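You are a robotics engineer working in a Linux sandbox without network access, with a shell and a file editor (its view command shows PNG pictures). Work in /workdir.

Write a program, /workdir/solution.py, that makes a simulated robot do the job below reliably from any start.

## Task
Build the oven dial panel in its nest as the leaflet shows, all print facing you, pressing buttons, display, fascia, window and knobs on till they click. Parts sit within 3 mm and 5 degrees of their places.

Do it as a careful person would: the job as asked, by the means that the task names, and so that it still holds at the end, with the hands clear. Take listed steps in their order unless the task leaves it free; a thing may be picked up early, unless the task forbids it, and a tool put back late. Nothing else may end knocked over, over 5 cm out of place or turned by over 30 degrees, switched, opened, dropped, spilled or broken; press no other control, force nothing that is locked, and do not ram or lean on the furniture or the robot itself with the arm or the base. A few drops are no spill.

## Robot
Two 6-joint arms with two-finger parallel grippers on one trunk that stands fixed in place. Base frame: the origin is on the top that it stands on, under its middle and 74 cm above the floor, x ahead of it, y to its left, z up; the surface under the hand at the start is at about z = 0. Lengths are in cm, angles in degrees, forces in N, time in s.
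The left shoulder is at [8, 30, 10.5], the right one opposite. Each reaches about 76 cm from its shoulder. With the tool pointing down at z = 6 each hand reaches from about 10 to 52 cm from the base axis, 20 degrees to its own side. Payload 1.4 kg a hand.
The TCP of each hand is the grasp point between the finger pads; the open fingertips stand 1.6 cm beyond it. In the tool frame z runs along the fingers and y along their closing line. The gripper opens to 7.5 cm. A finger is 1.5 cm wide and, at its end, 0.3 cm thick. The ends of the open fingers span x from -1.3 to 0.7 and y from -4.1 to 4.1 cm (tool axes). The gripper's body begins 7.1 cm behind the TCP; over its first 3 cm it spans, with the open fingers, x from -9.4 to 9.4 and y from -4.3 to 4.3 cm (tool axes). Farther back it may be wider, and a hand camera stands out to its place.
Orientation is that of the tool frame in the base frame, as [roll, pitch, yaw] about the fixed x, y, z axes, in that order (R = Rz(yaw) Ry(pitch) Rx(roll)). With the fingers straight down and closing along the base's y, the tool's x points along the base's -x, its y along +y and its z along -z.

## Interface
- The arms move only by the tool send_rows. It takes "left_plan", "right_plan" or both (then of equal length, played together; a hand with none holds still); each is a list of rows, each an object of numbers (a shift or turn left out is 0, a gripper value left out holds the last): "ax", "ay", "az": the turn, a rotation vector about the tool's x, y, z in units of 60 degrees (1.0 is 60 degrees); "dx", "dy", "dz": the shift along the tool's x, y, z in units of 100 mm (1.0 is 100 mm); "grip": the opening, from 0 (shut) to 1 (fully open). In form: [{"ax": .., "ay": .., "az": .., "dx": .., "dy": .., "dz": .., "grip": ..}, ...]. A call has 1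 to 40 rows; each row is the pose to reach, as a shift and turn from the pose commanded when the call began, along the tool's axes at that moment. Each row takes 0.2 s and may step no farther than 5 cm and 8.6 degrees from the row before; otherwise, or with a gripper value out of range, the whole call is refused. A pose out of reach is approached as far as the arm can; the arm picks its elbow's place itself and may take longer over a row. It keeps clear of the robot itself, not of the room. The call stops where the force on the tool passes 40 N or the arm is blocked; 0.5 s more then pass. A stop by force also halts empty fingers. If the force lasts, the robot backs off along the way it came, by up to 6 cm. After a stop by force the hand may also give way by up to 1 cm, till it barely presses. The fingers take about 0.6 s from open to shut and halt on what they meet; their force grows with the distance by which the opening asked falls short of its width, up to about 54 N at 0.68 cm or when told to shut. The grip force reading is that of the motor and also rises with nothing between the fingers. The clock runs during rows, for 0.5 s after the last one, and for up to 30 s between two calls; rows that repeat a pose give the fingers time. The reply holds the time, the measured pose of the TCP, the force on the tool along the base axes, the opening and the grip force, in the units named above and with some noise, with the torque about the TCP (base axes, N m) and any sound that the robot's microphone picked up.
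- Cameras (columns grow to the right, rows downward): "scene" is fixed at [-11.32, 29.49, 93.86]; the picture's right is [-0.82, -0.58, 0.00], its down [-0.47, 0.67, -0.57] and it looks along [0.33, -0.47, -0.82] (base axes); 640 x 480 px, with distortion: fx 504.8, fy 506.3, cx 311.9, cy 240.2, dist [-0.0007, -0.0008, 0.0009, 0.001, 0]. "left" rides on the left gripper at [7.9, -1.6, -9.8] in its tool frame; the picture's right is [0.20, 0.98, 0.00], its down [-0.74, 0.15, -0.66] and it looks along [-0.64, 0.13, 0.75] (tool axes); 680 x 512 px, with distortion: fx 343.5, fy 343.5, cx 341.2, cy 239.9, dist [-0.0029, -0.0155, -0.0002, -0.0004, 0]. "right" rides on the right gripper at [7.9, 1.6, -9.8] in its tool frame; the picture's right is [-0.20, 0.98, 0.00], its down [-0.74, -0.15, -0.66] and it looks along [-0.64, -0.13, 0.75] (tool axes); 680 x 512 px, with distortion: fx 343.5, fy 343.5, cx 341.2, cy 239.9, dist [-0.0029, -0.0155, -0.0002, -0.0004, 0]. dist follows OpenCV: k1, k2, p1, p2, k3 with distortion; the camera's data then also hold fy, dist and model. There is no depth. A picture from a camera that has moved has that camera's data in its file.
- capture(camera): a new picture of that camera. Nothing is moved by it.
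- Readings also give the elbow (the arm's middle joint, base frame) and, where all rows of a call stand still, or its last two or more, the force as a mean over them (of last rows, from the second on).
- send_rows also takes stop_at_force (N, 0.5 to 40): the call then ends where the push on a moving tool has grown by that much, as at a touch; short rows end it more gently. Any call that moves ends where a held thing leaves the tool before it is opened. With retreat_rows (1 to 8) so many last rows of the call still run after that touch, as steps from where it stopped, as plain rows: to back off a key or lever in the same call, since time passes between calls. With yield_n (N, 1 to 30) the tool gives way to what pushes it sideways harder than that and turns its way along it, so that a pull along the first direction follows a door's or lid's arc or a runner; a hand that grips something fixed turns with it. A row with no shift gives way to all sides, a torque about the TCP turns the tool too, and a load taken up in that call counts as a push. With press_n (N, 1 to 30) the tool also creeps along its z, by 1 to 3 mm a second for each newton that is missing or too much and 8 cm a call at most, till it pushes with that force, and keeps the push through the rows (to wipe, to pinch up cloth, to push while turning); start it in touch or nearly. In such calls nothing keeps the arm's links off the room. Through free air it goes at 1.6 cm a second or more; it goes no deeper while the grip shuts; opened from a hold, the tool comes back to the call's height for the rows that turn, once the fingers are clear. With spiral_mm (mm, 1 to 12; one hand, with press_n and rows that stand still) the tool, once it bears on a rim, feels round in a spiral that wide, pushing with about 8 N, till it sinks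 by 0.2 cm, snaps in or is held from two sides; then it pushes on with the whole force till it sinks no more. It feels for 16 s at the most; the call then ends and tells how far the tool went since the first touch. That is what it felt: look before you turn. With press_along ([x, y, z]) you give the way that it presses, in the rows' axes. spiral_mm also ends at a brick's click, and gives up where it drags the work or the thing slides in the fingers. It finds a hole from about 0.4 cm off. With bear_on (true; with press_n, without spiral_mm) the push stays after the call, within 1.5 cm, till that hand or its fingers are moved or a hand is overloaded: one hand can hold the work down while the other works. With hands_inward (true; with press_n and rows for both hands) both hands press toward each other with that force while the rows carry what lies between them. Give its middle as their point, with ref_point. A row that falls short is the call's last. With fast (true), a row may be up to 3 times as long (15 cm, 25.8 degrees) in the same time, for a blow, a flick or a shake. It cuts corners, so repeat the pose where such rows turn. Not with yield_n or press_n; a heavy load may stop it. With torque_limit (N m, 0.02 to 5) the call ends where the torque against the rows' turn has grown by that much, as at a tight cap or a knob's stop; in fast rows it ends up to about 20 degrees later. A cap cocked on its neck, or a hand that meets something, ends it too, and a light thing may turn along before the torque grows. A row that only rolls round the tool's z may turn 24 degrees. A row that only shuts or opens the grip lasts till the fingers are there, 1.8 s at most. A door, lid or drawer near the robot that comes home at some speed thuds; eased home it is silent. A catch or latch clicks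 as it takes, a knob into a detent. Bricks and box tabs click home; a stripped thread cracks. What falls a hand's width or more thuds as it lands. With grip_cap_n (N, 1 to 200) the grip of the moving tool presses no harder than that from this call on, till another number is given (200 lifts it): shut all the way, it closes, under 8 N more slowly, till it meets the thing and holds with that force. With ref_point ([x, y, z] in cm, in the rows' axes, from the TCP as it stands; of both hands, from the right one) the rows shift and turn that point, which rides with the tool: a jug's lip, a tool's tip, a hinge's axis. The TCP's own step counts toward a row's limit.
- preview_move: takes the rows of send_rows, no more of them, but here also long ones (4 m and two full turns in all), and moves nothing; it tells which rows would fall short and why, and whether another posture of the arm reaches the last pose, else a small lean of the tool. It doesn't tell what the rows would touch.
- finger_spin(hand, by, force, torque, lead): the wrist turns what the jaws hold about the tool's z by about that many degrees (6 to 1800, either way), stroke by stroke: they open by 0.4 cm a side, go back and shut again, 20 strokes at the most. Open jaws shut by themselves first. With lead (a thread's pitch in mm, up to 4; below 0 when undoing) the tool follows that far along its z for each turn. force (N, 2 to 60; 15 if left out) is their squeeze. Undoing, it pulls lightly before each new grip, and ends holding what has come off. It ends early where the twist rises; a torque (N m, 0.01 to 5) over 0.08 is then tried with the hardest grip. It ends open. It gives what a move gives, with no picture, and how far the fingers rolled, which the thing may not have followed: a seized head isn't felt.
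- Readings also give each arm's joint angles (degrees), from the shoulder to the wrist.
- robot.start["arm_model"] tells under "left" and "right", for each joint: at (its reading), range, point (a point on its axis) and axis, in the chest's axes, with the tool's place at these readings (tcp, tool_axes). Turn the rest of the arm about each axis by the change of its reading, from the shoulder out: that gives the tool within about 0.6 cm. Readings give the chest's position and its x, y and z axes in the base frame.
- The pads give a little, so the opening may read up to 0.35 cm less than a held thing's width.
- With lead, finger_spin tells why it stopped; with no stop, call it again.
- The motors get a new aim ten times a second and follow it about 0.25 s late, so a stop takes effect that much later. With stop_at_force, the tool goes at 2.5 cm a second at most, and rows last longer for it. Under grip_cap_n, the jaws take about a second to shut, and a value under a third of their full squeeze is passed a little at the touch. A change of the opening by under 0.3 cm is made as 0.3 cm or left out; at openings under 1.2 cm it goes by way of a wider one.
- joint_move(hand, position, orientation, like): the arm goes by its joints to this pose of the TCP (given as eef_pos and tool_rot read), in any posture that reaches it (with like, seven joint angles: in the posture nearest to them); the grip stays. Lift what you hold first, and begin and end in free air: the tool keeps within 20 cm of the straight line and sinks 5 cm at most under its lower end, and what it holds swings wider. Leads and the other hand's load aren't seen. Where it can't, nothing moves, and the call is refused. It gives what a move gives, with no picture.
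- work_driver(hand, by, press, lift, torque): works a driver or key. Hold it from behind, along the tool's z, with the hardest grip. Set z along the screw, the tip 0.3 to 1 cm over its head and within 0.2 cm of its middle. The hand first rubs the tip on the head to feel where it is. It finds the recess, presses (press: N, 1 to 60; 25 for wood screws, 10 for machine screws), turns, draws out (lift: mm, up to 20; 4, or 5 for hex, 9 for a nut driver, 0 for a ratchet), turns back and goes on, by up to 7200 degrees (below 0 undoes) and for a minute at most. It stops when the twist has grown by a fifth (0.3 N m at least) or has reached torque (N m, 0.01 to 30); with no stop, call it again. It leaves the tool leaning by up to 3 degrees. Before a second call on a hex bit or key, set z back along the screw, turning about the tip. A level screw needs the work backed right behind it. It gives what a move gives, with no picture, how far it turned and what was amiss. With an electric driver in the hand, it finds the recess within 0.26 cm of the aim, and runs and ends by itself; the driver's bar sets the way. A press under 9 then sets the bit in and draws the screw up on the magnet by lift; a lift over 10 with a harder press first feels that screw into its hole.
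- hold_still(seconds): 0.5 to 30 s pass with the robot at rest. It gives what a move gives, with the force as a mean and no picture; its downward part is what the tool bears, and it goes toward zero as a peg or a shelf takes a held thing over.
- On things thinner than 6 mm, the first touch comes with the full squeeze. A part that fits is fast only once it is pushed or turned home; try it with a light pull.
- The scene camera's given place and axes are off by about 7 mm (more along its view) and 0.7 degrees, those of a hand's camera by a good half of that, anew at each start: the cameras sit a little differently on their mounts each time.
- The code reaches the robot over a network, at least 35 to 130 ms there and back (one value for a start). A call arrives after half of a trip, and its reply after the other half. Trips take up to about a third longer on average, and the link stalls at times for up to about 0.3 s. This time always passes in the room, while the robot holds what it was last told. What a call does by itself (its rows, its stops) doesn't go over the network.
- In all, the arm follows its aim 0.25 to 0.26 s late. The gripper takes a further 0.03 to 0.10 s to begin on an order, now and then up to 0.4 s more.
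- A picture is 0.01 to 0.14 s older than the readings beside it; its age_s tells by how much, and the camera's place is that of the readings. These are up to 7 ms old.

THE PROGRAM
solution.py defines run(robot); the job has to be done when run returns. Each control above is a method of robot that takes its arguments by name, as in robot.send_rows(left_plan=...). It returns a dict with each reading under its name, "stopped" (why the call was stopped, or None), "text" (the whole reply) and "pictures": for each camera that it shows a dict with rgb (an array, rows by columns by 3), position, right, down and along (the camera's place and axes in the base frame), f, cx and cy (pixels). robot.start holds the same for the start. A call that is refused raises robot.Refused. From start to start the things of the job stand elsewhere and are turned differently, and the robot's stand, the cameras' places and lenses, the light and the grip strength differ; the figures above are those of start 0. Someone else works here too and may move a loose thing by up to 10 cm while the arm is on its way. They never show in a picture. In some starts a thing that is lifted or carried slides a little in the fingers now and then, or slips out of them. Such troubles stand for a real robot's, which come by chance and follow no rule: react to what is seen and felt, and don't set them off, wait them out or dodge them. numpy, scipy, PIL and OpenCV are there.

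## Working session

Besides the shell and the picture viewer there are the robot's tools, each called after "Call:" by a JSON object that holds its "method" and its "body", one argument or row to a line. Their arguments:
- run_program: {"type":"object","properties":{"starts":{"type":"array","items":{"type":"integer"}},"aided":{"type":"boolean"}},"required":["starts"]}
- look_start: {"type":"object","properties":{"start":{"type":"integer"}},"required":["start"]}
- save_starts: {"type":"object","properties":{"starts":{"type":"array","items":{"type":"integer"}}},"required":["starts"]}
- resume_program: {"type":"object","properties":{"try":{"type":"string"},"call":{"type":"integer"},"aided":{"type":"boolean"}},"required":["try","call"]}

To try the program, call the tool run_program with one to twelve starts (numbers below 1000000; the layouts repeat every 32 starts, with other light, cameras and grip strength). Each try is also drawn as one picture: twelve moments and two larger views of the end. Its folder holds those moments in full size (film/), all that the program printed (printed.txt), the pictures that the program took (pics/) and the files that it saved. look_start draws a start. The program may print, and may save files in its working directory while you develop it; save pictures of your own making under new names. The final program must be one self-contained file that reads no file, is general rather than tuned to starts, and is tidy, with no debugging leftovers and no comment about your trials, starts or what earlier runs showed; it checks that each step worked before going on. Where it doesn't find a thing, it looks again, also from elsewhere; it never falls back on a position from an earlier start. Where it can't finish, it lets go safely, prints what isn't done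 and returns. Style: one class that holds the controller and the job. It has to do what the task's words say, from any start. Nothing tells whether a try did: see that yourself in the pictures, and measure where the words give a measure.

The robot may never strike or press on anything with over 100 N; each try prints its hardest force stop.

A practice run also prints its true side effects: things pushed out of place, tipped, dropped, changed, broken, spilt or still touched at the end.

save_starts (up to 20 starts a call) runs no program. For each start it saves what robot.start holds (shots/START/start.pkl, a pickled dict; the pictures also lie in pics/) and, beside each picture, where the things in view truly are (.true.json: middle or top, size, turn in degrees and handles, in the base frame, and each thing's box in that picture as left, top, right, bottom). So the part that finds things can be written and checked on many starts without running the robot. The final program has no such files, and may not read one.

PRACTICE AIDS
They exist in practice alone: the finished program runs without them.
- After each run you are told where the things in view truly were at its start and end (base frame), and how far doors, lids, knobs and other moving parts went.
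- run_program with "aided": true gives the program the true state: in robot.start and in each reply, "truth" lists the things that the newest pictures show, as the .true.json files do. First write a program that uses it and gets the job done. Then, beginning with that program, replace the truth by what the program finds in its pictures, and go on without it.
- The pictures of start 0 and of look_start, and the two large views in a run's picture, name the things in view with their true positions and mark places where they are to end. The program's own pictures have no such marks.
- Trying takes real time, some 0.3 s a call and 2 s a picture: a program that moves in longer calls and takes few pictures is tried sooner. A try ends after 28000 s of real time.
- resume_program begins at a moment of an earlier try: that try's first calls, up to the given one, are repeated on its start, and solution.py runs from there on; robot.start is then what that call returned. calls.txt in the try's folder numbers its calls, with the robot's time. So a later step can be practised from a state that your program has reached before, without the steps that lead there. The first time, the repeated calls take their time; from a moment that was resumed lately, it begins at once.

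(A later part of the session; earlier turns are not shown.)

```bash
cd /workdir && cat src/d_*.py src/e_*.py
```

```text
# ---------------------------------------------------------------- measuring in a picture

def project(view, points):
    """Pixels of points given in the camera's frame; NaN for those far outside the view."""
    depth = np.where(points[..., 2] > 0.5, points[..., 2], np.nan)
    x, y = points[..., 0] / depth, points[..., 1] / depth
    r2 = x * x + y * y
    r2 = np.where(r2 < 3.0, r2, np.nan)
    k1, k2, p1, p2, k3 = view.dist
    radial = 1 + r2 * (k1 + r2 * (k2 + r2 * k3))
    return np.stack([view.cx + view.fx * (x * radial + 2 * p1 * x * y + p2 * (r2 + 2 * x * x)),
                     view.cy + view.fy * (y * radial + p1 * (r2 + 2 * y * y) + 2 * p2 * x * y)], -1)


def sample(image, pixels, how=cv2.INTER_LINEAR):
    return cv2.remap(image, np.nan_to_num(pixels, nan=-9.0).astype(np.float32), None, how)


def tone(rgb):
    """Colour as (a third of log brightness, red against green, blue against green)."""
    red, green, blue = np.moveaxis(np.log(np.asarray(rgb, np.float32) + 14), -1, 0)
    return np.stack([(red + green + blue) / 9, red - green, blue - green], -1)


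def make_view(picture, gains):
    """A picture, balanced so that the table top has its usual colour."""
    rgb = picture["rgb"].astype(np.float32)
    few = rgb[::4, ::4].reshape(-1, 3)
    _, red, blue = tone(few).T
    table = few[(red < -0.17) & (red > -0.55) & (blue > 0.03) & (blue < 0.36) & (few[:, 1] > 75)]
    if len(table) > 600:
        gains = np.array(TABLE) / np.median(table, axis=0)
    rgb = cv2.GaussianBlur(rgb * np.float32(gains), (0, 0), 0.6)
    return Record(rgb=rgb, gains=gains, free=np.ones(rgb.shape[:2], np.uint8), fx=picture["f"],
                  fy=picture.get("fy", picture["f"]), cx=picture["cx"], cy=picture["cy"],
                  dist=np.asarray(picture.get("dist", np.zeros(5)), float))


def find_edges(view, seen, pose, reach, free):
    """For each sample, the steps in colour that lie within `reach` pixels across its edge."""
    pixels = project(view, apply(pose, seen.points))
    along = project(view, apply(pose, seen.points + 0.01 * seen.along)) - pixels
    normals = unit(along)[:, ::-1] * [1, -1]
    across = project(view, apply(pose, seen.points + 0.01 * seen.across)) - pixels
    normals *= np.sign(np.sum(normals * across, 1, keepdims=True))
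    usable = np.flatnonzero(np.isfinite(normals).all(1) & (sample(free, pixels[None], cv2.INTER_NEAREST)[0] > 0))
    if len(usable) < 4:
        return None
    pixels, normals = pixels[usable], normals[usable]
    step = 0.5 if reach < 6 else 1.0
    offsets, gap = np.arange(-reach - 2, reach + 2.01, step), int(1 / step)
    line = pixels[:, None] + normals[:, None] * offsets[None, :, None]
    profile = sum(sample(view.rgb, line + k * normals[:, None, ::-1] * [1, -1]) for k in (-1, 0, 1)) / 3
    slope = np.linalg.norm(profile[:, 3 * gap:-gap] - profile[:, gap:-3 * gap], axis=2)
    tones, offsets = tone(profile), offsets[2 * gap:-2 * gap]
    before, after = tones[:, :-4 * gap], tones[:, 4 * gap:]
    inner, outer = tone(seen.inner[usable])[:, None], tone(seen.outer[usable])[:, None]
    wanted = np.where(np.isnan(outer), (before + after) / 2, outer) - inner
    agreement = np.nan_to_num(np.sum(unit(after - before) * unit(wanted), 2), nan=1.0)
    agreement = np.clip(np.where(np.isnan(outer[..., 0]), agreement * 5, agreement * 2 - 0.3), 0, 1)
    left, middle, right = slope[:, :-2], slope[:, 1:-1], slope[:, 2:]
    peak = (middle > left) & (middle >= right)
    peak &= sample(free, line[:, 2 * gap + 1:-2 * gap - 1], cv2.INTER_NEAREST) > 0
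    strength = peak * agreement[:, 1:-1] * middle ** 2 / (middle ** 2 + 14.0 ** 2)
    place = offsets[1:-1] + step * 0.5 * (left - right) / np.minimum(left - 2 * middle + right, -1e-6)
    best = np.argsort(-strength, 1)[:, :4]
    return Record(usable=usable, points=seen.points[usable], pixels=pixels, normals=normals,
                  place=np.take_along_axis(np.where(peak, place, 0), best, 1),
                  strength=np.take_along_axis(strength, best, 1))


def match(view, found, pose, width):
    """Distance from each sample to its likeliest step, and that step's weight."""
    moved_by = np.sum((project(view, apply(pose, found.points)) - found.pixels) * found.normals, 1)
    gaps = found.place - np.nan_to_num(moved_by, nan=99.0)[:, None]
    weights = found.strength / (1 + (gaps / width) ** 2) ** 2
    rows, best = np.arange(len(gaps)), weights.argmax(1)
    return gaps[rows, best], weights[rows, best]


def slopes(view, found, pose):
    """Pixels that each sample moves across its edge per unit twist of the shape."""
    points = apply(pose, found.points)
    gain = found.normals * [view.fx, view.fy] / points[:, 2:]
    push = np.column_stack([gain, -np.sum(gain * points[:, :2], 1) / points[:, 2]]) @ pose[:3, :3]
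    return np.hstack([push, np.radians(np.cross(found.points, push))])


def fit(view, shape, guess, doubt, reaches=(10, 5, 3), free=None, start=None):
    """The shape's pose in the camera's frame, from a guess and its covariance `doubt`.

    The result also holds the covariance, and the share and number of samples that lie on an edge.
    """
    free = view.free if free is None else free
    pose, prior = guess if start is None else start, np.linalg.inv(doubt)
    for reach in reaches:
        seen = visible_edges(shape, inverse(pose)[:3, 3])
        found = find_edges(view, seen, pose, reach, free) if len(seen.index) else None
        if found is None:
            return Record(pose=guess, doubt=doubt, share=0.0, count=0.0, information=np.zeros((6, 6)))
        for width in reach * np.array([0.8, 0.6, 0.45, 0.35, 0.3]):
            gaps, weights = match(view, found, pose, width)
            slope = slopes(view, found, pose)
            weighted = slope.T * weights / max(1.0, width / 2) ** 2
            information = weighted @ slope
            pull = weighted @ gaps - prior @ to_twist(inverse(guess) @ pose)
            pose = pose @ to_pose(np.linalg.solve(information + prior, pull))
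    weights = match(view, found, pose, 1.6)[1]
    return Record(pose=pose, doubt=np.linalg.inv(information + prior), information=information,
                  share=weights.mean(), count=weights.sum(), found=found, seen=seen)


def fit_widely(view, shape, guess, doubt, free=None):
    """As fit, but tried from enough starts to cover the doubt."""
    points = visible_edges(shape, inverse(guess)[:3, 3]).points
    pixels = project(view, apply(guess, points))
    shown = sample(view.free, pixels[None], cv2.INTER_NEAREST)[0] > 0 if len(points) else []
    if np.sum(shown) < 4:
        return fit(view, shape, guess, doubt, free=free)
    root = np.linalg.cholesky(doubt)
    moves = [(project(view, apply(guess @ to_pose(0.01 * twist), points)) - pixels)[shown].ravel() for twist in root.T]
    ways, sizes, _ = np.linalg.svd(np.nan_to_num(moves) / (0.01 * np.sqrt(np.sum(shown))), full_matrices=False)
    steps = [np.arange(-n, n + 1) * 14 / max(size, 1.0)
             for size, most in zip(sizes, (4, 3, 1)) for n in [min(most, int(size / 6))]]
    starts = [guess @ to_pose(root @ ways[:, :3] @ step) for step in product(*steps)]
    if len(starts) > 3:
        starts = sorted(starts, key=lambda start: -fit(view, shape, guess, doubt, (10,), free, start).count)[:3]
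    reaches = (12, 6, 3) if sizes[0] > 2.5 else (7, 4, 3)
    return max((fit(view, shape, guess, doubt, reaches, free, start) for start in starts), key=lambda f: f.count)


def polish(view, shape, guess, doubt, best):
    """Nudges a fit by a few pixels each way that the doubt allows, in case it has caught on a wrong edge."""
    root = np.linalg.cholesky(doubt)
    if best.count > 4:
        _, sizes, ways = np.linalg.svd(slopes(view, best.found, best.pose) @ root, full_matrices=False)
        for size, way in zip(sizes / np.sqrt(len(best.found.points)), ways):
            for nudge in (-2.5, 2.5) if size > 1 else ():
                other = fit(view, shape, guess, doubt, (5, 3), start=best.pose @ to_pose(root @ way * nudge / size))
                best = other if other.count > 1.03 * best.count else best
    return best


def box_corners(kind, margin=0.0):
    x, y = kind.length / 2 + margin, kind.width / 2 + margin
    return np.array(list(product((-x, x), (-y, y), (kind.low, kind.high))))


def likeness(tones, colours):
    """How near tones come to one of the colours; hue counts more than saturation."""
    best = 0.0
    for light, *chroma in tone(colours):
        (red, blue), strength = unit(np.add(chroma, 1e-4)), np.hypot(*chroma)
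        scales = [[1 / 0.15, 0, 0], np.divide([0, red, blue], 0.16 + 0.17 * strength), np.divide([0, -blue, red], 0.16)]
        gaps = (tones - np.float32([light, *chroma])) @ np.float32(scales).T
        best = np.maximum(best, np.exp(-0.5 * np.sum(gaps ** 2, -1)))
    return best


def spot(view, camera, kind, free):
    """Level poses, with scores, where a thing's colours fill its outline and the ground shows round it.

    `free` is 0 where not to look, and 2 on what the thing may lie on.
    """
    scale = np.clip(10 / kind.width, 1.5, 5.0)
    x, y = np.meshgrid(np.arange(max(camera[0, 3] - 55, -5), 72, 1 / scale),
                       np.arange(camera[1, 3] - 55, camera[1, 3] + 55, 1 / scale))
    level = np.full(x.shape, kind.raised[0] - kind.low + kind.face)
    pixels = project(view, apply(inverse(camera), np.dstack([x, y, level])))
    free, tones = sample(free, pixels, cv2.INTER_NEAREST), tone(sample(view.rgb, pixels))
    body = likeness(tones, kind.colours)
    ground = np.maximum(likeness(tones, [TABLE]), np.where(free == 2, 1.0, 0.45) * (1 - body))
    layers = [ground - 0.35, body - 0.25] + ([likeness(tones, kind.core[2]) - 0.25] if kind.core else [])
    size = int((np.hypot(kind.length, kind.width) / 2 + 2) * scale)
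    u, v = np.meshgrid(*[np.arange(-size, size + 1) / scale] * 2)
    yaws, scores = [0] if kind.round else np.arange(0, 180, 5 if kind.length > 10 else 15), []
    for yaw in np.radians(yaws):
        along, across = abs(u * np.cos(yaw) + v * np.sin(yaw)), abs(v * np.cos(yaw) - u * np.sin(yaw))
        out = np.maximum(along - kind.length / 2, across - kind.width / 2)
        out = np.hypot(u, v) - kind.width / 2 if kind.round else out
        core = (along < kind.core[0] / 2) & (across < kind.core[1] / 2) if kind.core else np.False_
        zones = (out > 0.4) & (out < 1.4), (out < 0) & ~core, core
        means = [cv2.filter2D(np.float32(layer * (free > 0)), -1, np.float32(zone / zone.sum()),
                              borderType=cv2.BORDER_CONSTANT) for layer, zone in zip(layers, zones)]
        scores.append(np.prod(np.maximum(means, 0), 0) ** (1 / len(means)) / 0.7)
    best, which, found = np.max(scores, 0), np.argmax(scores, 0), []
    for _ in range(3):
        i = np.unravel_index(best.argmax(), best.shape)
        if best[i] > 0.25:
            found.append((best[i], shift(x[i], y[i], kind.raised[0] - kind.low) @ turn(Z, yaws[which[i]])))
        best[np.hypot(x - x[i], y - y[i]) < max(kind.width, 1.5)] = 0
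    return found


# The outlines of a finger (y from its pad outward), of the two carriages and of the gripper's body.
FINGER = np.array([[0.7, 2.4, -7.4], [0.7, 2.4, -5.16], [-5.15, 0.2, -3.68], [0.7, 0.0, -7.4], [-5.15, 0.2, -7.4],
                   [0.68, 0.76, -1.25], [0.68, 0.0, -1.25], [-2.95, 0.0, -1.25]])
FINGER_END = np.array([[0.68, 0.76, -1.25], [0.68, 0.0, -1.25], [-2.95, 0.0, -1.25], [0.68, 0.38, 0.95],
                       [0.7, 0.12, 1.4], [0.7, 0.0, 1.4], [0.33, 0.03, 1.6], [-0.75, 0.0, 1.2]])
CARRIAGES = (np.array(list(product((-3.0, 1.1), (-3.7, 2.4), (-9.5, -6.6)))),
             np.array(list(product((-9.0, -2.0), (-3.7, 2.4), (-9.5, -6.6)))))
BODY = np.array(list(product((-9.0, 0.5), (-4.6, 4.6), (-14.0, -7.2))))


def cover(view, free, points, margin, value=0):
    """Fills the convex outline of points in the camera's frame."""
    if points[:, 2].max() < 1:
        return
    pixels = points[:, :2] / np.maximum(points[:, 2:], 0.3) * [view.fx, view.fy] + [view.cx, view.cy]
    exact = project(view, points)
    hull = cv2.convexHull(np.where(np.isnan(exact), pixels, exact).round().astype(np.int32))
    cv2.fillConvexPoly(free, hull, value)
    cv2.polylines(free, [hull], True, value, 2 * margin + 1)


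def cover_gripper(view, hand, mount, opening, margin=3):
    """Marks the pixels that the gripper fills; `mount` is the camera's pose in the tool's frame."""
    near = 1 if hand == "left" else -1
    pieces = [(FINGER, 1), (FINGER, -1), (FINGER_END, 1), (FINGER_END, -1), (CARRIAGES[0], near),
              (CARRIAGES[1], -near)]
    for points, side in pieces:
        cover(view, view.free, apply(inverse(mount), (points + [0, opening / 2, 0]) * [1, side, 1]), margin)
    cover(view, view.free, apply(inverse(mount), BODY), margin)



# ---------------------------------------------------------------- the controller and the job

HANDS = ("left", "right")
HOME = np.array([0.0, 25.0, 75.0, 80.0, 0.0, 0.0])
OFFSETS = spread(0.8, 0.8, 1.4, 2.8, 1.6, 2.5)
DRIFT = spread(0.2, 0.3, 0.3, 0.5, 0.35, 0.3)
BACKLASH = np.array([0.19, 0.0, 0.0, 0.1, 0.07, 0.0])  # between a joint's reading and its link
PLAY = np.array([0.29, 0.1, 0.52, 0.44, 0.39, 0.37])  # by which friction holds a joint short of its command
STIFFNESS = np.radians([80.0, 80.0, 80.0, 10.0, 10.0, 10.0])  # N m a degree
TIPS, FOREMOST = np.array([0.0, 0.0, 1.2]), np.array([0.3, 0.0, 1.6])
SWEEPS = (((8, 72, 85, -26, 90), (-55, -25, 5, 35, 65)), ((8, 72, 85, 26, -90), (-85, -60, -35, -10, 15, 40)),
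          ((10, 65, 85, 0, 0), (-80, -55, -30, -5, 20, 45, 70)))
SEARCH = ((0, 0), (0, 0), (0.14, 0), (-0.14, 0), (0, 0.12), (0, -0.12), (0.28, 0), (-0.28, 0),
          *product((0.17, -0.17), repeat=2))
ROW_UNITS = dict(dx=10, dy=10, dz=10, ax=60, ay=60, az=60)
FIXTURES = [*block(circle(-2, 0, 17, 8), 0, 90, ANY, show="").solids,
            *(block(circle(*at[:2], 12, 8), 0, 16, ANY, show="").solids[0] for at in SHOULDER.values()),
            *(bulk(*at[:2], 8, 21, 0, 0.6).solids[0] for at in SHOULDER.values())]


class Hitch(Exception):
    """Something didn't go as planned."""


class PanelBuilder:
    """Finds the parts, keeps track of them and of the arms' true places, and builds the panel.

    One Kalman filter holds the pose of each thing and the errors of each arm's readings: offsets of
    the joints, a drift of them that changes with the posture, and a shift of the whole arm.
    """

    def __init__(self, robot):
        self.robot, self.reply = robot, robot.start
        self.things = [Record(name=name, kind=kind, shape=kind.shape, stance=kind.stances[0], pose=None, fitted=False,
                              hint=None) for name, kind in KINDS.items() for _ in range(kind.count)]
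        for i, thing in enumerate(self.things):
            thing.slot = slice(30 + 6 * i, 36 + 6 * i)
        self.named = {thing.name: thing for thing in self.things}
        self.nest, self.board = self.named["nest"], self.named["board"]
        self.steps, self.snapped = list(STEPS), False
        self.doubt = np.zeros((self.things[-1].slot.stop,) * 2)
        self.arms = [self.make_arm(hand, 15 * i) for i, hand in enumerate(HANDS)]

    def make_arm(self, hand, first):
        aim = read_tool(self.reply, hand)
        q, mount = joints_for(hand, aim), inverse(aim) @ read_camera(self.reply["pictures"][hand])
        arm = Record(hand=hand, aim=aim, command=q, joints=q, links=q, seen_at=q, slack=np.zeros((2, 6)),
                     given_mount=mount, mount=mount, gains=np.ones(3), errors=np.zeros(15),
                     slot=slice(first, first + 15), drift=slice(first + 6, first + 12),
                     opening=self.reply[hand + "_gripper_width"], grip=1.0, held=None, parked=True, adrift=False)
        # The errors nearly cancel at the tool's home.
        mix = np.eye(15)
        mix[12:, :6] = -(adjoint(shift(*-tool_pose(hand, HOME)[:3, 3])) @ joint_twists(joint_frames(hand, HOME)))[:3]
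        self.doubt[arm.slot, arm.slot] = mix @ block_diag(OFFSETS, DRIFT, spread(0.4, 0.4, 0.4)) @ mix.T
        return arm

    # ------------------------------------------------------------ knowing where things are

    def known(self, *but):
        return [thing for thing in self.things if thing.pose is not None and all(thing is not other for other in but)]

    @staticmethod
    def frames(arm, links):
        """The true frames of the joints and the tool at these readings."""
        base = shift(*arm.errors[12:])
        return [base @ frame for frame in joint_frames(arm.hand, links + arm.errors[:6] + arm.errors[6:12])]

    def tool(self, arm, links=None):
        return self.frames(arm, arm.links if links is None else links)[-1]

    @staticmethod
    def links_for(arm, pose, margin=3.0):
        """The readings at which the tool truly has this pose, or None if it is out of reach."""
        q = joints_for(arm.hand, shift(*-arm.errors[12:]) @ pose)
        q = None if q is None else q - arm.errors[:6] - arm.errors[6:12]
        return q if q is not None and np.all((q > JOINT_LOW + margin) & (q < JOINT_HIGH - margin)) else None

    def camera(self, shot):
        return self.tool(shot.arm, shot.links) @ shot.arm.mount

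    def make_shot(self, arm, picture):
        joints = joints_for(arm.hand, read_camera(picture) @ inverse(arm.given_mount))
        view = make_view(picture, arm.gains)
        arm.gains = view.gains
        cover_gripper(view, arm.hand, arm.mount, arm.opening)
        return Record(arm=arm, view=view, links=np.clip(arm.links, joints - BACKLASH, joints + BACKLASH))

    def find_mount(self, arm, picture):
        """Measures where the camera truly sits, from the outline of the open fingers."""
        guess = inverse(arm.given_mount)
        lever = adjoint(arm.given_mount)
        result = fit_widely(make_view(picture, arm.gains), finger_shape(arm.opening), guess,
                            lever @ spread(0.22, 0.22, 0.42, 0.3, 0.3, 0.3) @ lever.T)
        arm.mount = inverse(result.pose)
        return result.share

    def attend(self, shot):
        """Lets the arm's drift change with the posture of this shot."""
        arm = shot.arm
        keep = np.exp(-np.linalg.norm(shot.links - arm.seen_at) / 40)
        arm.seen_at = shot.links
        arm.errors[6:12] *= keep
        self.doubt[arm.drift] *= keep
        self.doubt[:, arm.drift] *= keep
        self.doubt[arm.drift, arm.drift] += (1 - keep ** 2) * DRIFT

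    def relation(self, arm, links, thing):
        """How the filter's errors move a thing relative to the hand, in the thing's frame."""
        slope = np.zeros((6, len(self.doubt)))
        slope[:, thing.slot] = np.eye(6)
        twists = joint_twists(self.frames(arm, links))
        slope[:, arm.slot] = -np.hstack([twists, twists, np.eye(6, 3)])
        return adjoint(inverse(thing.pose)) @ slope

    def expect(self, shot, thing):
        slope = self.relation(shot.arm, shot.links, thing)
        doubt = slope @ self.doubt @ slope.T + spread(0.015, 0.015, 0.03, 0.2, 0.1, 0.05)
        return Record(pose=inverse(self.camera(shot)) @ thing.pose, slope=slope, doubt=doubt)

    def learn(self, expected, result):
        """Updates the filter with a fit. The samples of a fit err together, so they count for less."""
        prior, information = np.linalg.inv(expected.doubt), result.information / 4
        pull = (prior + result.information) @ to_twist(inverse(expected.pose) @ result.pose) / 4
        after = np.linalg.inv(prior + information)
        gain = self.doubt @ expected.slope.T @ prior
        step = gain @ after @ pull
        self.doubt -= gain @ (expected.doubt - after) @ gain.T
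        self.doubt = (self.doubt + self.doubt.T) / 2
        for arm in self.arms:
            arm.errors += step[arm.slot]
        for thing in self.known():
            thing.pose = thing.pose @ to_pose(adjoint(inverse(thing.pose)) @ step[thing.slot])

    def put(self, thing, pose, doubt, base=None):
        """Starts a thing's record afresh; its doubt is counted from its base, if it has one."""
        self.doubt[thing.slot] = self.doubt[base.slot] if base else 0
        self.doubt[:, thing.slot] = self.doubt[:, base.slot] if base else 0
        thing.pose = pose
        self.loosen(thing, doubt)

    def loosen(self, thing, doubt):
        self.doubt[thing.slot, thing.slot] += adjoint(thing.pose) @ doubt @ adjoint(thing.pose).T

    def measure(self, shot, thing):
        """Fits a thing where it is expected. True if it is there, False if not, None if it can't be seen."""
        expected = self.expect(shot, thing)
        result = fit_widely(shot.view, thing.shape, expected.pose, expected.doubt)
        if 0.25 < result.share < 0.75:
            result = polish(shot.view, thing.shape, expected.pose, expected.doubt, result)
        thing.result = result  # DEV
        if result.count < result.share * 25 or not result.count:
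            return None
        if result.share < 0.42:
            return False
        self.learn(expected, result)
        return True

    def seek(self, shot, thing, pose, wide):
        """Fits a thing within about `wide` of a pose, either way round. The filter stays as it is."""
        kind, camera, trials = thing.kind, self.camera(shot), []
        yaw = 0.1 if kind.round else 4.0 if kind.length > 10 else 10.0
        own = spread(wide * (1.5 if kind.length > 10 else 1.0), wide, kind.raised[1], *kind.leans, yaw)
        for flip, lean in product((0, 180)[:1 + kind.keyed], (0, -22, 22) if kind.leans[0] > 10 else (0,)):
            trial = Record(pose=pose @ turn(Z, flip) @ turn(X, lean), slot=thing.slot)
            if thing.name in ("nest", "rest") and trial.pose[0, 1] < 0:  # these face the robot
                continue
            slope = self.relation(shot.arm, shot.links, trial)[:, :30]
            slope[:2] = 0
            guess, doubt = inverse(camera) @ trial.pose, own + slope @ self.doubt[:30, :30] @ slope.T
            trials.append((guess, doubt, fit_widely(shot.view, thing.shape, guess, doubt)))
        best = max(trials, key=lambda trial: trial[2].count)
        return polish(shot.view, thing.shape, *best) if best[2].share > 0.3 else best[2]

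    def ground(self, x, y):
        """The height of what a part would stand on at this place."""
        heights = np.arange(0.025, 2, 0.05)
        solids = self.obstacles(*(thing for thing in self.things if thing.name not in GROUND))
        inside = distances(np.column_stack([np.tile([x, y], (len(heights), 1)), heights]), solids) < 0
        return heights[inside].max(initial=-0.025) + 0.025

    def accept(self, shot, thing, result):
        """Enters a fit as the thing's new place: flat on the ground if that fits as well."""
        kind, seen = thing.kind, self.camera(shot) @ result.pose @ inverse(thing.stance)
        lever, (x, y) = adjoint(inverse(thing.stance)), seen[:2, 3]
        yaw = 0.1 if kind.round and lean_of(thing.stance) < 45 else 40
        flat = self.ground(x, y) if kind.length < 10 else 0.0, 0.03, (0.1, 0.05)
        for height, rise, leans in (flat, (*kind.raised, kind.leans))[not kind.flat:]:
            self.put(thing, shift(x, y, height) @ turn(Z, yaw_of(seen)) @ thing.stance,
                     lever @ spread(20, 20, rise, *leans, yaw) @ lever.T)
            expected = self.expect(shot, thing)
            again = fit(shot.view, thing.shape, expected.pose, expected.doubt, (6, 4, 3), start=result.pose)
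            if again.count > 0.85 * result.count:
                break
        self.learn(expected, again)

    def unclaimed(self, shot, kind):
        """Where to look for a kind of thing in a shot: not on known things, but for those that it may lie on."""
        free, eye = np.ones_like(shot.view.free), inverse(self.camera(shot))
        for other in self.known():
            corners = np.maximum(apply(other.pose, box_corners(other.kind)), [-999, -999, 0])
            cover(shot.view, free, apply(eye, corners), 0, 2 * (other.name in kind.lies_on))
        return free * shot.view.free

    def find(self, thing, shots):
        """Searches shots for a thing whose place is unknown."""
        kind, best = thing.kind, Record(score=0.0, colour=0, share=0)
        spots = [(colour, pose, shot) for shot in shots
                 for colour, pose in spot(shot.view, self.camera(shot), kind, self.unclaimed(shot, kind))]
        for colour, pose, shot in sorted(spots, key=lambda s: -s[0])[:14]:
            if colour > best.score:
                result = self.seek(shot, thing, pose, 0.3 + kind.length / 20)
                score = colour * result.share ** 2
                if score > best.score:
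                    best = Record(score=score, shot=shot, result=result, colour=colour, share=result.share)
        thing.best = best  # DEV
        thing.hint = (self.camera(best.shot) @ best.result.pose)[:3, 3] if best.score else None
        if best.score > 0.17:
            self.attend(best.shot)
            self.accept(best.shot, thing, best.result)
            for shot in shots:
                if shot is not best.shot:
                    self.attend(shot)
                    self.measure(shot, thing)

    def find_leaflet(self, thing, shots):
        """Searches for the leaflet by its lower part: paper inside its edges, the table outside."""
        kind, lean = thing.kind, turn(X, 60)
        rim = [((x, 0), (0, -1)) for x in np.linspace(-17, 17, 12)]
        rim += [((side * kind.length / 2, y), (side, 0)) for side in (-1, 1) for y in (1, 3, 5, 7)]
        offsets = np.array([-2.2, -1.2, -0.4, 0.4, 1.2, 2.2])
        points = np.array([(*(np.array(at) + offset * np.array(out)), 0) for at, out in rim for offset in offsets])
        points = np.maximum(apply(lean, points), [-999, -999, 0])
        poses = np.array([shift(x, y) @ turn(Z, yaw) for x in np.arange(14, 32) + self.nest.pose[0, 3] - 4
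                          for y in np.arange(-15, 15.1, 1.2) + self.nest.pose[1, 3] for yaw in range(-108, -71, 3)])
        points, scores = points @ poses[:, :3, :3].transpose(0, 2, 1) + poses[:, None, :3, 3], 0
        for shot in shots:
            tones = tone(shot.view.rgb)
            paper = np.float32((likeness(tones, kind.colours) - likeness(tones, [TABLE])) * shot.view.free)
            seen = sample(paper, project(shot.view, apply(inverse(self.camera(shot)), points)))
            scores = scores - seen @ np.sign(np.tile(offsets, len(rim)))
        thing.best = Record(colour=scores.max() / 100, share=0)  # DEV
        if scores.max() > 20:
            self.put(thing, poses[scores.argmax()] @ lean @ shift(y=kind.width / 2), np.zeros((6, 6)))
```

```bash
cd /workdir && cat src/f_*.py src/g_*.py
```

```text
    # ------------------------------------------------------------ moving

    def note(self, arm, reply):
        arm.joints = joints_for(arm.hand, read_tool(reply, arm.hand))
        arm.links = np.clip(arm.links, arm.joints - BACKLASH, arm.joints + BACKLASH)
        arm.opening = reply[arm.hand + "_gripper_width"]
        self.reply = reply
        self.snapped |= any(line.startswith("heard") and ("snap" in line or "click" in line)
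                            for line in reply["text"].splitlines())

    def send(self, arm, rows, opening=None):
        """Plays a list of joint commands."""
        if opening is not None:
            arm.grip = float(np.clip(opening / 7.5, 0, 1))
        for first in range(0, len(rows), 40):
            batch = rows[first:first + 40]
            plan = [{key: float(value / size) for (key, size), value in
                     zip(ROW_UNITS.items(), to_twist(inverse(arm.aim) @ tool_pose(arm.hand, q)))} for q in batch]
            reply = self.robot.send_rows(**{arm.hand + "_plan": [{**row, "grip": arm.grip} for row in plan]})
            for q in batch:
                arm.links = np.clip(arm.links, q - 1.0, q + 1.0)
            self.note(arm, reply)
            arm.command = arm.joints if reply["stopped"] else batch[-1]
            arm.aim = tool_pose(arm.hand, arm.command)
            if reply["stopped"]:
                arm.adrift = True
                raise Hitch("the arm was stopped: " + str(reply["stopped"]))

    @staticmethod
    def between(start, goal):
        """Joint commands from one posture to another, in steps that a row may take."""
        move = goal - start
        way = np.abs(move) @ [0.9, 0.9, 0.8, 0.42, 0.3, 0.08]
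        angle = np.abs([move[0], move[1:4].sum(), move[4], move[5]]).sum()
        return list(np.linspace(start, goal, int(max(way / 4.0, angle / 8.0)) + 2)[1:])

    def lead(self, arm, way):
        """By how much commands have to run ahead for the joints to move this way."""
        radius = np.hypot(*(joint_frames(arm.hand, arm.joints)[3][:2, 3] - SHOULDER[arm.hand][:2]))
        play = PLAY + BACKLASH + np.array([0, 0.0165 * radius, 0, 0, 0, 0]) + np.where(way > 0, *arm.slack)
        return np.sign(way) * play

    def resync(self, arm):
        """After a stop the commanded pose is known only roughly; a move by joints sets it exactly."""
        reply = self.robot.joint_move(hand=arm.hand, position=arm.aim[:3, 3].tolist(),
                                      orientation=Rotation.from_matrix(arm.aim[:3, :3]).as_euler("xyz", True).tolist(),
                                      like=self.reply[arm.hand + "_joint angles"])
        self.note(arm, reply)
        arm.adrift = False

    def glide(self, arm, goal, step=0.6):
        """Moves the tool along a straight line."""
        start = self.tool(arm)
        twist = to_twist(inverse(start) @ goal)
        count = int(max(np.linalg.norm(twist[:3]) / step, np.linalg.norm(twist[3:]) / 4)) + 1
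        path = [self.links_for(arm, start @ to_pose(twist * (i + 1) / count), 0.5) for i in range(count)]
        if any(links is None for links in path):
            raise Hitch("a straight move is out of reach")
        moving, lead = abs(path[-1] - arm.links) > 0.08, self.lead(arm, path[-1] - arm.links)
        rows = [np.where(moving, links + lead, arm.joints) for links in path]
        self.send(arm, self.between(arm.command, rows[0]) + rows[1:] + rows[-1:])

    def settle(self, arm, goal, point, half_length, tolerance):
        """Brings a point of the tool to its place by small moves of as few joints as will do."""
        weights = np.array([1, 1, 0.5, 0.04, 0.04, max(0.02, np.radians(half_length))])
        for _ in range(8):
            frames = self.frames(arm, arm.links)
            at = apply(frames[-1], point)
            error = weights * np.append(apply(goal, point) - at, to_twist(goal @ inverse(frames[-1]))[3:])
            if np.linalg.norm(error) < tolerance:
                break
            slope, options = weights[:, None] * (adjoint(shift(*-at)) @ joint_twists(frames)), []
            for moving in map(np.array, list(product((False, True), repeat=6))[1:]):
                move = np.linalg.lstsq(slope * moving, error, rcond=1e-6)[0]
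                left = np.sum((slope @ move - error) ** 2) + np.sum((0.09 * slope * moving) ** 2)
                options.append((left, move, moving))
            _, move, moving = min(options, key=lambda option: option[0])
            wanted = arm.links + move
            command = np.where(moving, wanted + self.lead(arm, move), arm.joints)
            self.send(arm, self.between(arm.command, command) + [command])
            # A joint that fell short gets more lead next time, and one that overshot gets less.
            short = moving * np.sign(move) * (wanted + np.sign(move) * BACKLASH - arm.joints)
            arm.slack = np.clip(arm.slack + np.array([move > 0, move < 0]) * np.clip(0.6 * short, -0.2, 0.3), -0.3, 0.8)

    def push(self, arm, goal, point, force):
        """Commands a pose of the tool, and beyond it as far as gives this force at a point of the tool."""
        links = self.links_for(arm, goal, 0.5)
        if links is None:
            raise Hitch("a push is out of reach")
        frames = self.frames(arm, links)
        slope = (adjoint(shift(*-apply(frames[-1], point))) @ joint_twists(frames))[:3]
        beyond = np.degrees(slope.T @ force / 100) / STIFFNESS
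        command = links + beyond + self.lead(arm, beyond) * np.minimum(abs(beyond), 1)
        self.send(arm, list(np.linspace(arm.command, command, 4)[1:]) + [command] * 2)

    def ease(self, arm):
        self.send(arm, list(np.linspace(arm.command, arm.joints, 4)[1:]) + [arm.joints])
        self.send(arm, [arm.joints] * 2)

    def set_fingers(self, arm, opening):
        self.send(arm, [arm.command] * 4, opening)

    def hand_points(self, opening):
        """Points on the outside of the gripper and wrist, in the tool's frame."""
        finger = np.array([[0.33, 0.03, 1.6], [0.33, 0.2, 1.55], [-0.75, 0.03, 1.2], [-0.75, 0.25, 1.2], [0.7, 0.03, 1.35],
                           [0.7, 0.38, 0.95], [0.7, 0.55, 0], [-1.3, 0.3, 0.6], [-1.9, 0.03, -0.1], [-1.9, 0.4, -0.1],
                           [0.7, 0.76, -1.25], [-3, 0.3, -1.25], [0.7, 1.6, -3.2], [-5.15, 0.3, -3.7], [0.7, 2.4, -5.2],
                           [-8, 2.4, -6.6], [-3, 2.4, -6.6]]) + [0, opening / 2, 0]
        body = [*product((-9.4, -4, 1), (-4.6, 0, 4.6), (-7.1,)), *product((6.5, 9.5), (-4, 4), (-8.3,)),
                *product((11,), (-4, 4), (-10.1,)),
                *product((-8.5, 0), (-4, 4), (-14, -21, -27)), (-12, 0, -19), (-12, 0, -25)]
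        return np.vstack([finger, finger * [1, -1, 1], body])

    @staticmethod
    def outline_points(kind):
        """Points round the foot of a thing, in its own frame."""
        if kind.round:
            return np.column_stack([circle(0, 0, kind.width, 8), np.full(8, kind.low)])
        xs = np.linspace(-kind.length / 2, kind.length / 2, int(kind.length / 2) + 2)
        return np.array(list(product(xs, (-kind.width / 2, 0, kind.width / 2), (kind.low,))))

    def obstacles(self, *but):
        solids = list(FIXTURES)
        for thing in self.known(*but):
            solids += moved(plain(thing.kind.shape), thing.pose).solids
        return solids

    @staticmethod
    def clearance(poses, points, solids):
        """The least distance of points, carried to each of the poses, from the table and the solids."""
        poses = np.reshape(poses, (-1, 4, 4))
        points = points @ poses[:, :3, :3].transpose(0, 2, 1) + poses[:, None, :3, 3]
        return np.array([min(distances(some, solids).min(), some[:, 2].min()) for some in points])

    def raised(self, arm, links, height):
        """A posture with the tool higher, and drawn in where that is out of reach."""
        pose = self.tool(arm, links)
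        inward = unit(np.append(SHOULDER[arm.hand][:2] - pose[:2, 3], 0))
        options = (self.links_for(arm, shift(*(height * (Z + back * inward))) @ pose) for back in (0, 0.5, 1, 2))
        return next((option for option in options if option is not None), links)

    def travel(self, arm, goal, opening=None):
        """Goes to a posture by the first route that keeps clear of everything."""
        for other in self.arms:
            if other is not arm and not other.parked:
                self.park(other)
        points = self.hand_points(arm.opening if opening is None else max(opening, arm.opening))
        if arm.held:
            points = np.vstack([points, apply(arm.held.grasp, self.outline_points(arm.held.kind))])
        solids, start, routes = self.obstacles(), arm.command, [[goal]]
        for height in (3, 7):
            routes.append([self.raised(arm, start, height), self.raised(arm, goal, height)])
            routes[-1].append(goal)
        for tucked, roll in product(((5, 78, 85, 0), (-15, 90, 85, 0)), (goal[5], start[5], 0, 90, -90)):
            up, down = self.raised(arm, start, 5), self.raised(arm, goal, 5)
            routes.append([up, np.array([start[0], *tucked, start[5]]), np.array([start[0], *tucked, roll]),
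                           np.array([goal[0], *tucked, roll]), np.array([goal[0], *tucked, goal[5]]), down, goal])
        ends, best = self.clearance([self.tool(arm, q) for q in (start, goal)], points, solids), (-np.inf, None)
        for route in routes:
            rows = [q for a, b in zip([start] + route, route) if np.any(a != b) for q in self.between(a, b) + [b]]
            poses = np.array([self.tool(arm, q) for q in rows or [goal]])
            away = np.linalg.norm(poses[:, None, :3, 3] - [self.tool(arm, q)[:3, 3] for q in (start, goal)], axis=2)
            spare = (self.clearance(poses, points, solids) - np.minimum(3, (ends - 0.4 + away / 5).min(1))).min()
            best = max(best, (spare, rows), key=lambda option: option[0])
            if spare > 0:
                break
        if best[0] < -1.5:
            raise Hitch("no clear route")
        arm.parked, arm.slack = False, arm.slack / 2
        self.send(arm, best[1] + [goal], opening)

    def park(self, arm):
        side = 1 if arm.hand == "left" else -1
        others = [other for other in self.arms if other is not arm]
        was, others[0].parked = others[0].parked, True
        self.travel(arm, np.array([40.0 * side, -10, 88, 85, 0, 0]))
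        arm.parked, others[0].parked = True, was

    # ------------------------------------------------------------ looking

    def shoot(self, arm):
        shot = self.make_shot(arm, self.robot.capture(camera=arm.hand)["pictures"][arm.hand])
        self.attend(shot)
        return shot

    def look(self, arm):
        """Takes a picture and lets the large things in it tell where the hand is."""
        shot = self.shoot(arm)
        if arm.held:
            self.measure_held(shot)
        for thing in self.things:
            if thing.pose is not None and thing.name in GROUND:
                thing.seen = self.measure(shot, thing)
        return shot

    def measure_held(self, shot):
        """Measures how the part sits in the fingers, and blanks it in the shot."""
        arm, thing = shot.arm, shot.arm.held
        eye = inverse(arm.mount)
        result = fit_widely(shot.view, thing.kind.shape, eye @ thing.taken, thing.taken_doubt)
        thing.result = result
        if result.share > 0.4:
            thing.grasp = arm.mount @ result.pose
        kind = thing.kind
        top = kind.high if kind.length < 10 or kind.high == 0 else 1.1
        outline = circle(0, 0, kind.width, 12) if kind.round else rectangle(0, 0, kind.length, kind.width)
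        corners = np.array([(x, y, z) for x, y in outline for z in (kind.low, top)])
        cover(shot.view, shot.view.free, apply(eye @ thing.grasp, corners), 3)

    def sweep(self, posture, azimuths):
        """Pictures of the table from high above, with each arm in turn."""
        shots = []
        for arm in self.arms:
            side = np.array([1, 1, 1, 1, 1, 1] if arm.hand == "right" else [-1, 1, 1, 1, -1, -1])
            for azimuth in azimuths:
                goal = side * [azimuth, *posture]
                self.send(arm, self.between(arm.command, goal) + [goal] * 2, 0.0)
                arm.parked = False
                shots.append(self.shoot(arm))
            self.park(arm)
        return shots

    def look_closer(self, point):
        """A picture of a place on the table from near by, or None if no arm gets there."""
        solids, points = self.obstacles(), self.hand_points(0.0)
        for arm in sorted(self.arms, key=lambda arm: np.linalg.norm(SHOULDER[arm.hand] - point)):
            azimuth = yaw_of(np.outer(point - SHOULDER[arm.hand], X))
            for lean, roll, back in product((0, 15, 30, 45), (90, -90, 0), (11, 16)):
                pose = shift(*point) @ turn(Z, azimuth) @ turn(Y, -lean) @ turn(Z, roll) @ DOWN @ shift(z=-back)
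                links = self.links_for(arm, pose)
                if links is not None and self.clearance(pose, points, solids)[0] > 3:
                    self.travel(arm, links, 0.0)
                    return self.look(arm)
        return None

    def survey(self):
        """Finds afresh everything that isn't in the panel, looking from more places while something is missing."""
        shots = []
        for posture, azimuths in SWEEPS:
            shots += self.sweep(posture, azimuths)
            if len(shots) == 2 * len(azimuths):
                for thing in self.things[1:]:
                    thing.pose = None
                for shot in shots if self.nest.pose is not None else ():
                    self.attend(shot)
                    self.measure(shot, self.nest)
            for thing in self.things:
                if thing.pose is None and not thing.fitted and (thing is self.nest or self.nest.pose is not None):
                    (self.find_leaflet if thing.name == "leaflet" else self.find)(thing, shots)
            for thing in self.things:
                if thing.pose is None and not thing.fitted and thing.hint is not None:
                    closer = self.look_closer(thing.hint)
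                    if closer:
                        shots.append(closer)
                        self.find(thing, shots[-1:])
            if all(thing.pose is not None or thing.fitted for thing in self.things):
                return

    # ------------------------------------------------------------ choosing how to take and place a part

    @staticmethod
    def turns(kind, step):
        return [turn(Z, yaw) for yaw in range(0, 360, step if kind.round else 360 if kind.keyed else 180)]

    def best_turn(self, arm, thing, pose, grip, solids, room, step, lift):
        """The cheapest of a thing's equal poses at which an arm can hold it so, with its cost, or None."""
        points, best = np.vstack([self.hand_points(min(grip.width + more, 7.5)) for more in (0, room)]), None
        for turned in (pose @ option for option in self.turns(thing.kind, step)):
            tool = turned @ grip.pose
            links = self.links_for(arm, tool)
            if links is None or self.links_for(arm, shift(*(lift * turned[:3, 2])) @ tool) is None:
                continue
            gaps = [distances(apply(shift(*(up * turned[:3, 2])) @ tool, points), solids).min() for up in (0, 1.5, 3)]
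            if min(gaps) < 0.03 or apply(tool, points)[:, 2].min() < 0.03:
                continue
            cost = (3 * max(0, 0.5 - min(gaps)) + max(0, 55 - links[2]) / 20 + max(0, abs(links[5]) - 100) / 15
                    + max(0, links[2] - 130) / 15 + abs(links[5]) / 400 + (lean_of(tool @ DOWN) / 40) ** 2)
            if best is None or cost < best.cost:
                best = Record(arm=arm, grip=grip, pose=turned, cost=cost)
        return best

    def picks(self, thing, pose):
        solids = self.obstacles(thing)
        found = (self.best_turn(arm, thing, pose, grip, solids, 1.5, 15, 3.0)
                 for arm, grip in product(self.arms, thing.kind.grips))
        return [pick for pick in found if pick]

    def seatings(self, thing, seat):
        """The ways to hold a part at its seat, by arm and grip."""
        solids, lift = self.obstacles(thing), self.hover_height(thing, seat)
        found = (self.best_turn(arm, thing, self.nest.pose @ seat, grip, solids, 0.5, 90, lift)
                 for arm, grip in product(self.arms, thing.kind.grips) if grip.tilt <= 15)
        return [way for way in found if way]

    def hover_height(self, thing, seat):
        """How far above its seat a part is clear of the panel."""
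        over = self.nest.kind.high + 1.0 - seat[2, 3] - thing.kind.low if thing.kind.length > 10 else 0
        return max(over, thing.kind.entry + 2.0)

    def direct(self, thing, pose, seatings):
        """The cheapest way to take a part from a pose and seat it with the same grip, or None."""
        solids, options = self.obstacles(thing), []
        for place in seatings:
            pick = self.best_turn(place.arm, thing, pose, place.grip, solids, 1.5, 15, 3.0)
            if pick:
                options.append(Record(pick=pick, place=place, cost=pick.cost + place.cost + 2 * place.grip.cost))
        return min(options, key=lambda option: option.cost, default=None)

    def free_spots(self, thing, near):
        """Level poses on the bare table with room round them, those nearest to two points first."""
        kind, (x, y) = thing.kind, self.nest.pose[:2, 3]
        poses = [shift(x + dx, y + dy, -kind.low) @ turn(Z, yaw) for dx in range(-15, 19, 3) for dy in range(-39, 40, 3)
                 for yaw in ([0] if kind.round else range(0, 360, 30))]
        poses.sort(key=lambda pose: sum(np.sum((pose[:2, 3] - at[:2]) ** 2) for at in near))
        solids, points = self.obstacles(thing), self.outline_points(kind) + [0, 0, 0.15]
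        solids = [planes[abs(planes[:, 2]) < 0.9] if len(planes) > 2 else planes for planes in solids]
        return (pose for pose in poses if distances(apply(pose, points), solids).min() > 3.0)

    def detour(self, thing, seatings):
        """The cheapest way to set a part down where it can then be taken for its seat, or None."""
        picks = sorted(self.picks(thing, thing.pose), key=lambda pick: pick.cost + pick.grip.cost)[:6]
        if not picks or not seatings:
            return None
        builder = min(seatings, key=lambda way: way.cost).arm
        near, solids, options = [SHOULDER[arm.hand] + 22 * X for arm in (builder, picks[0].arm)], self.obstacles(thing), []
        for spot_pose in islice(self.free_spots(thing, near), 400):
            for pick in picks:
                place = self.best_turn(pick.arm, thing, spot_pose, pick.grip, solids, 1.0, 30, 3.0)
                if place:
                    onward = self.direct(thing, spot_pose, seatings)
                    cost = pick.cost + pick.grip.cost + place.cost + (onward.cost if onward else 20)
                    options.append(Record(pick=pick, place=place, cost=cost))
                    break
            if sum(option.cost < 20 for option in options) >= (4 if thing.kind.round else 20):
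                break
        return min(options, key=lambda option: option.cost, default=None)
```

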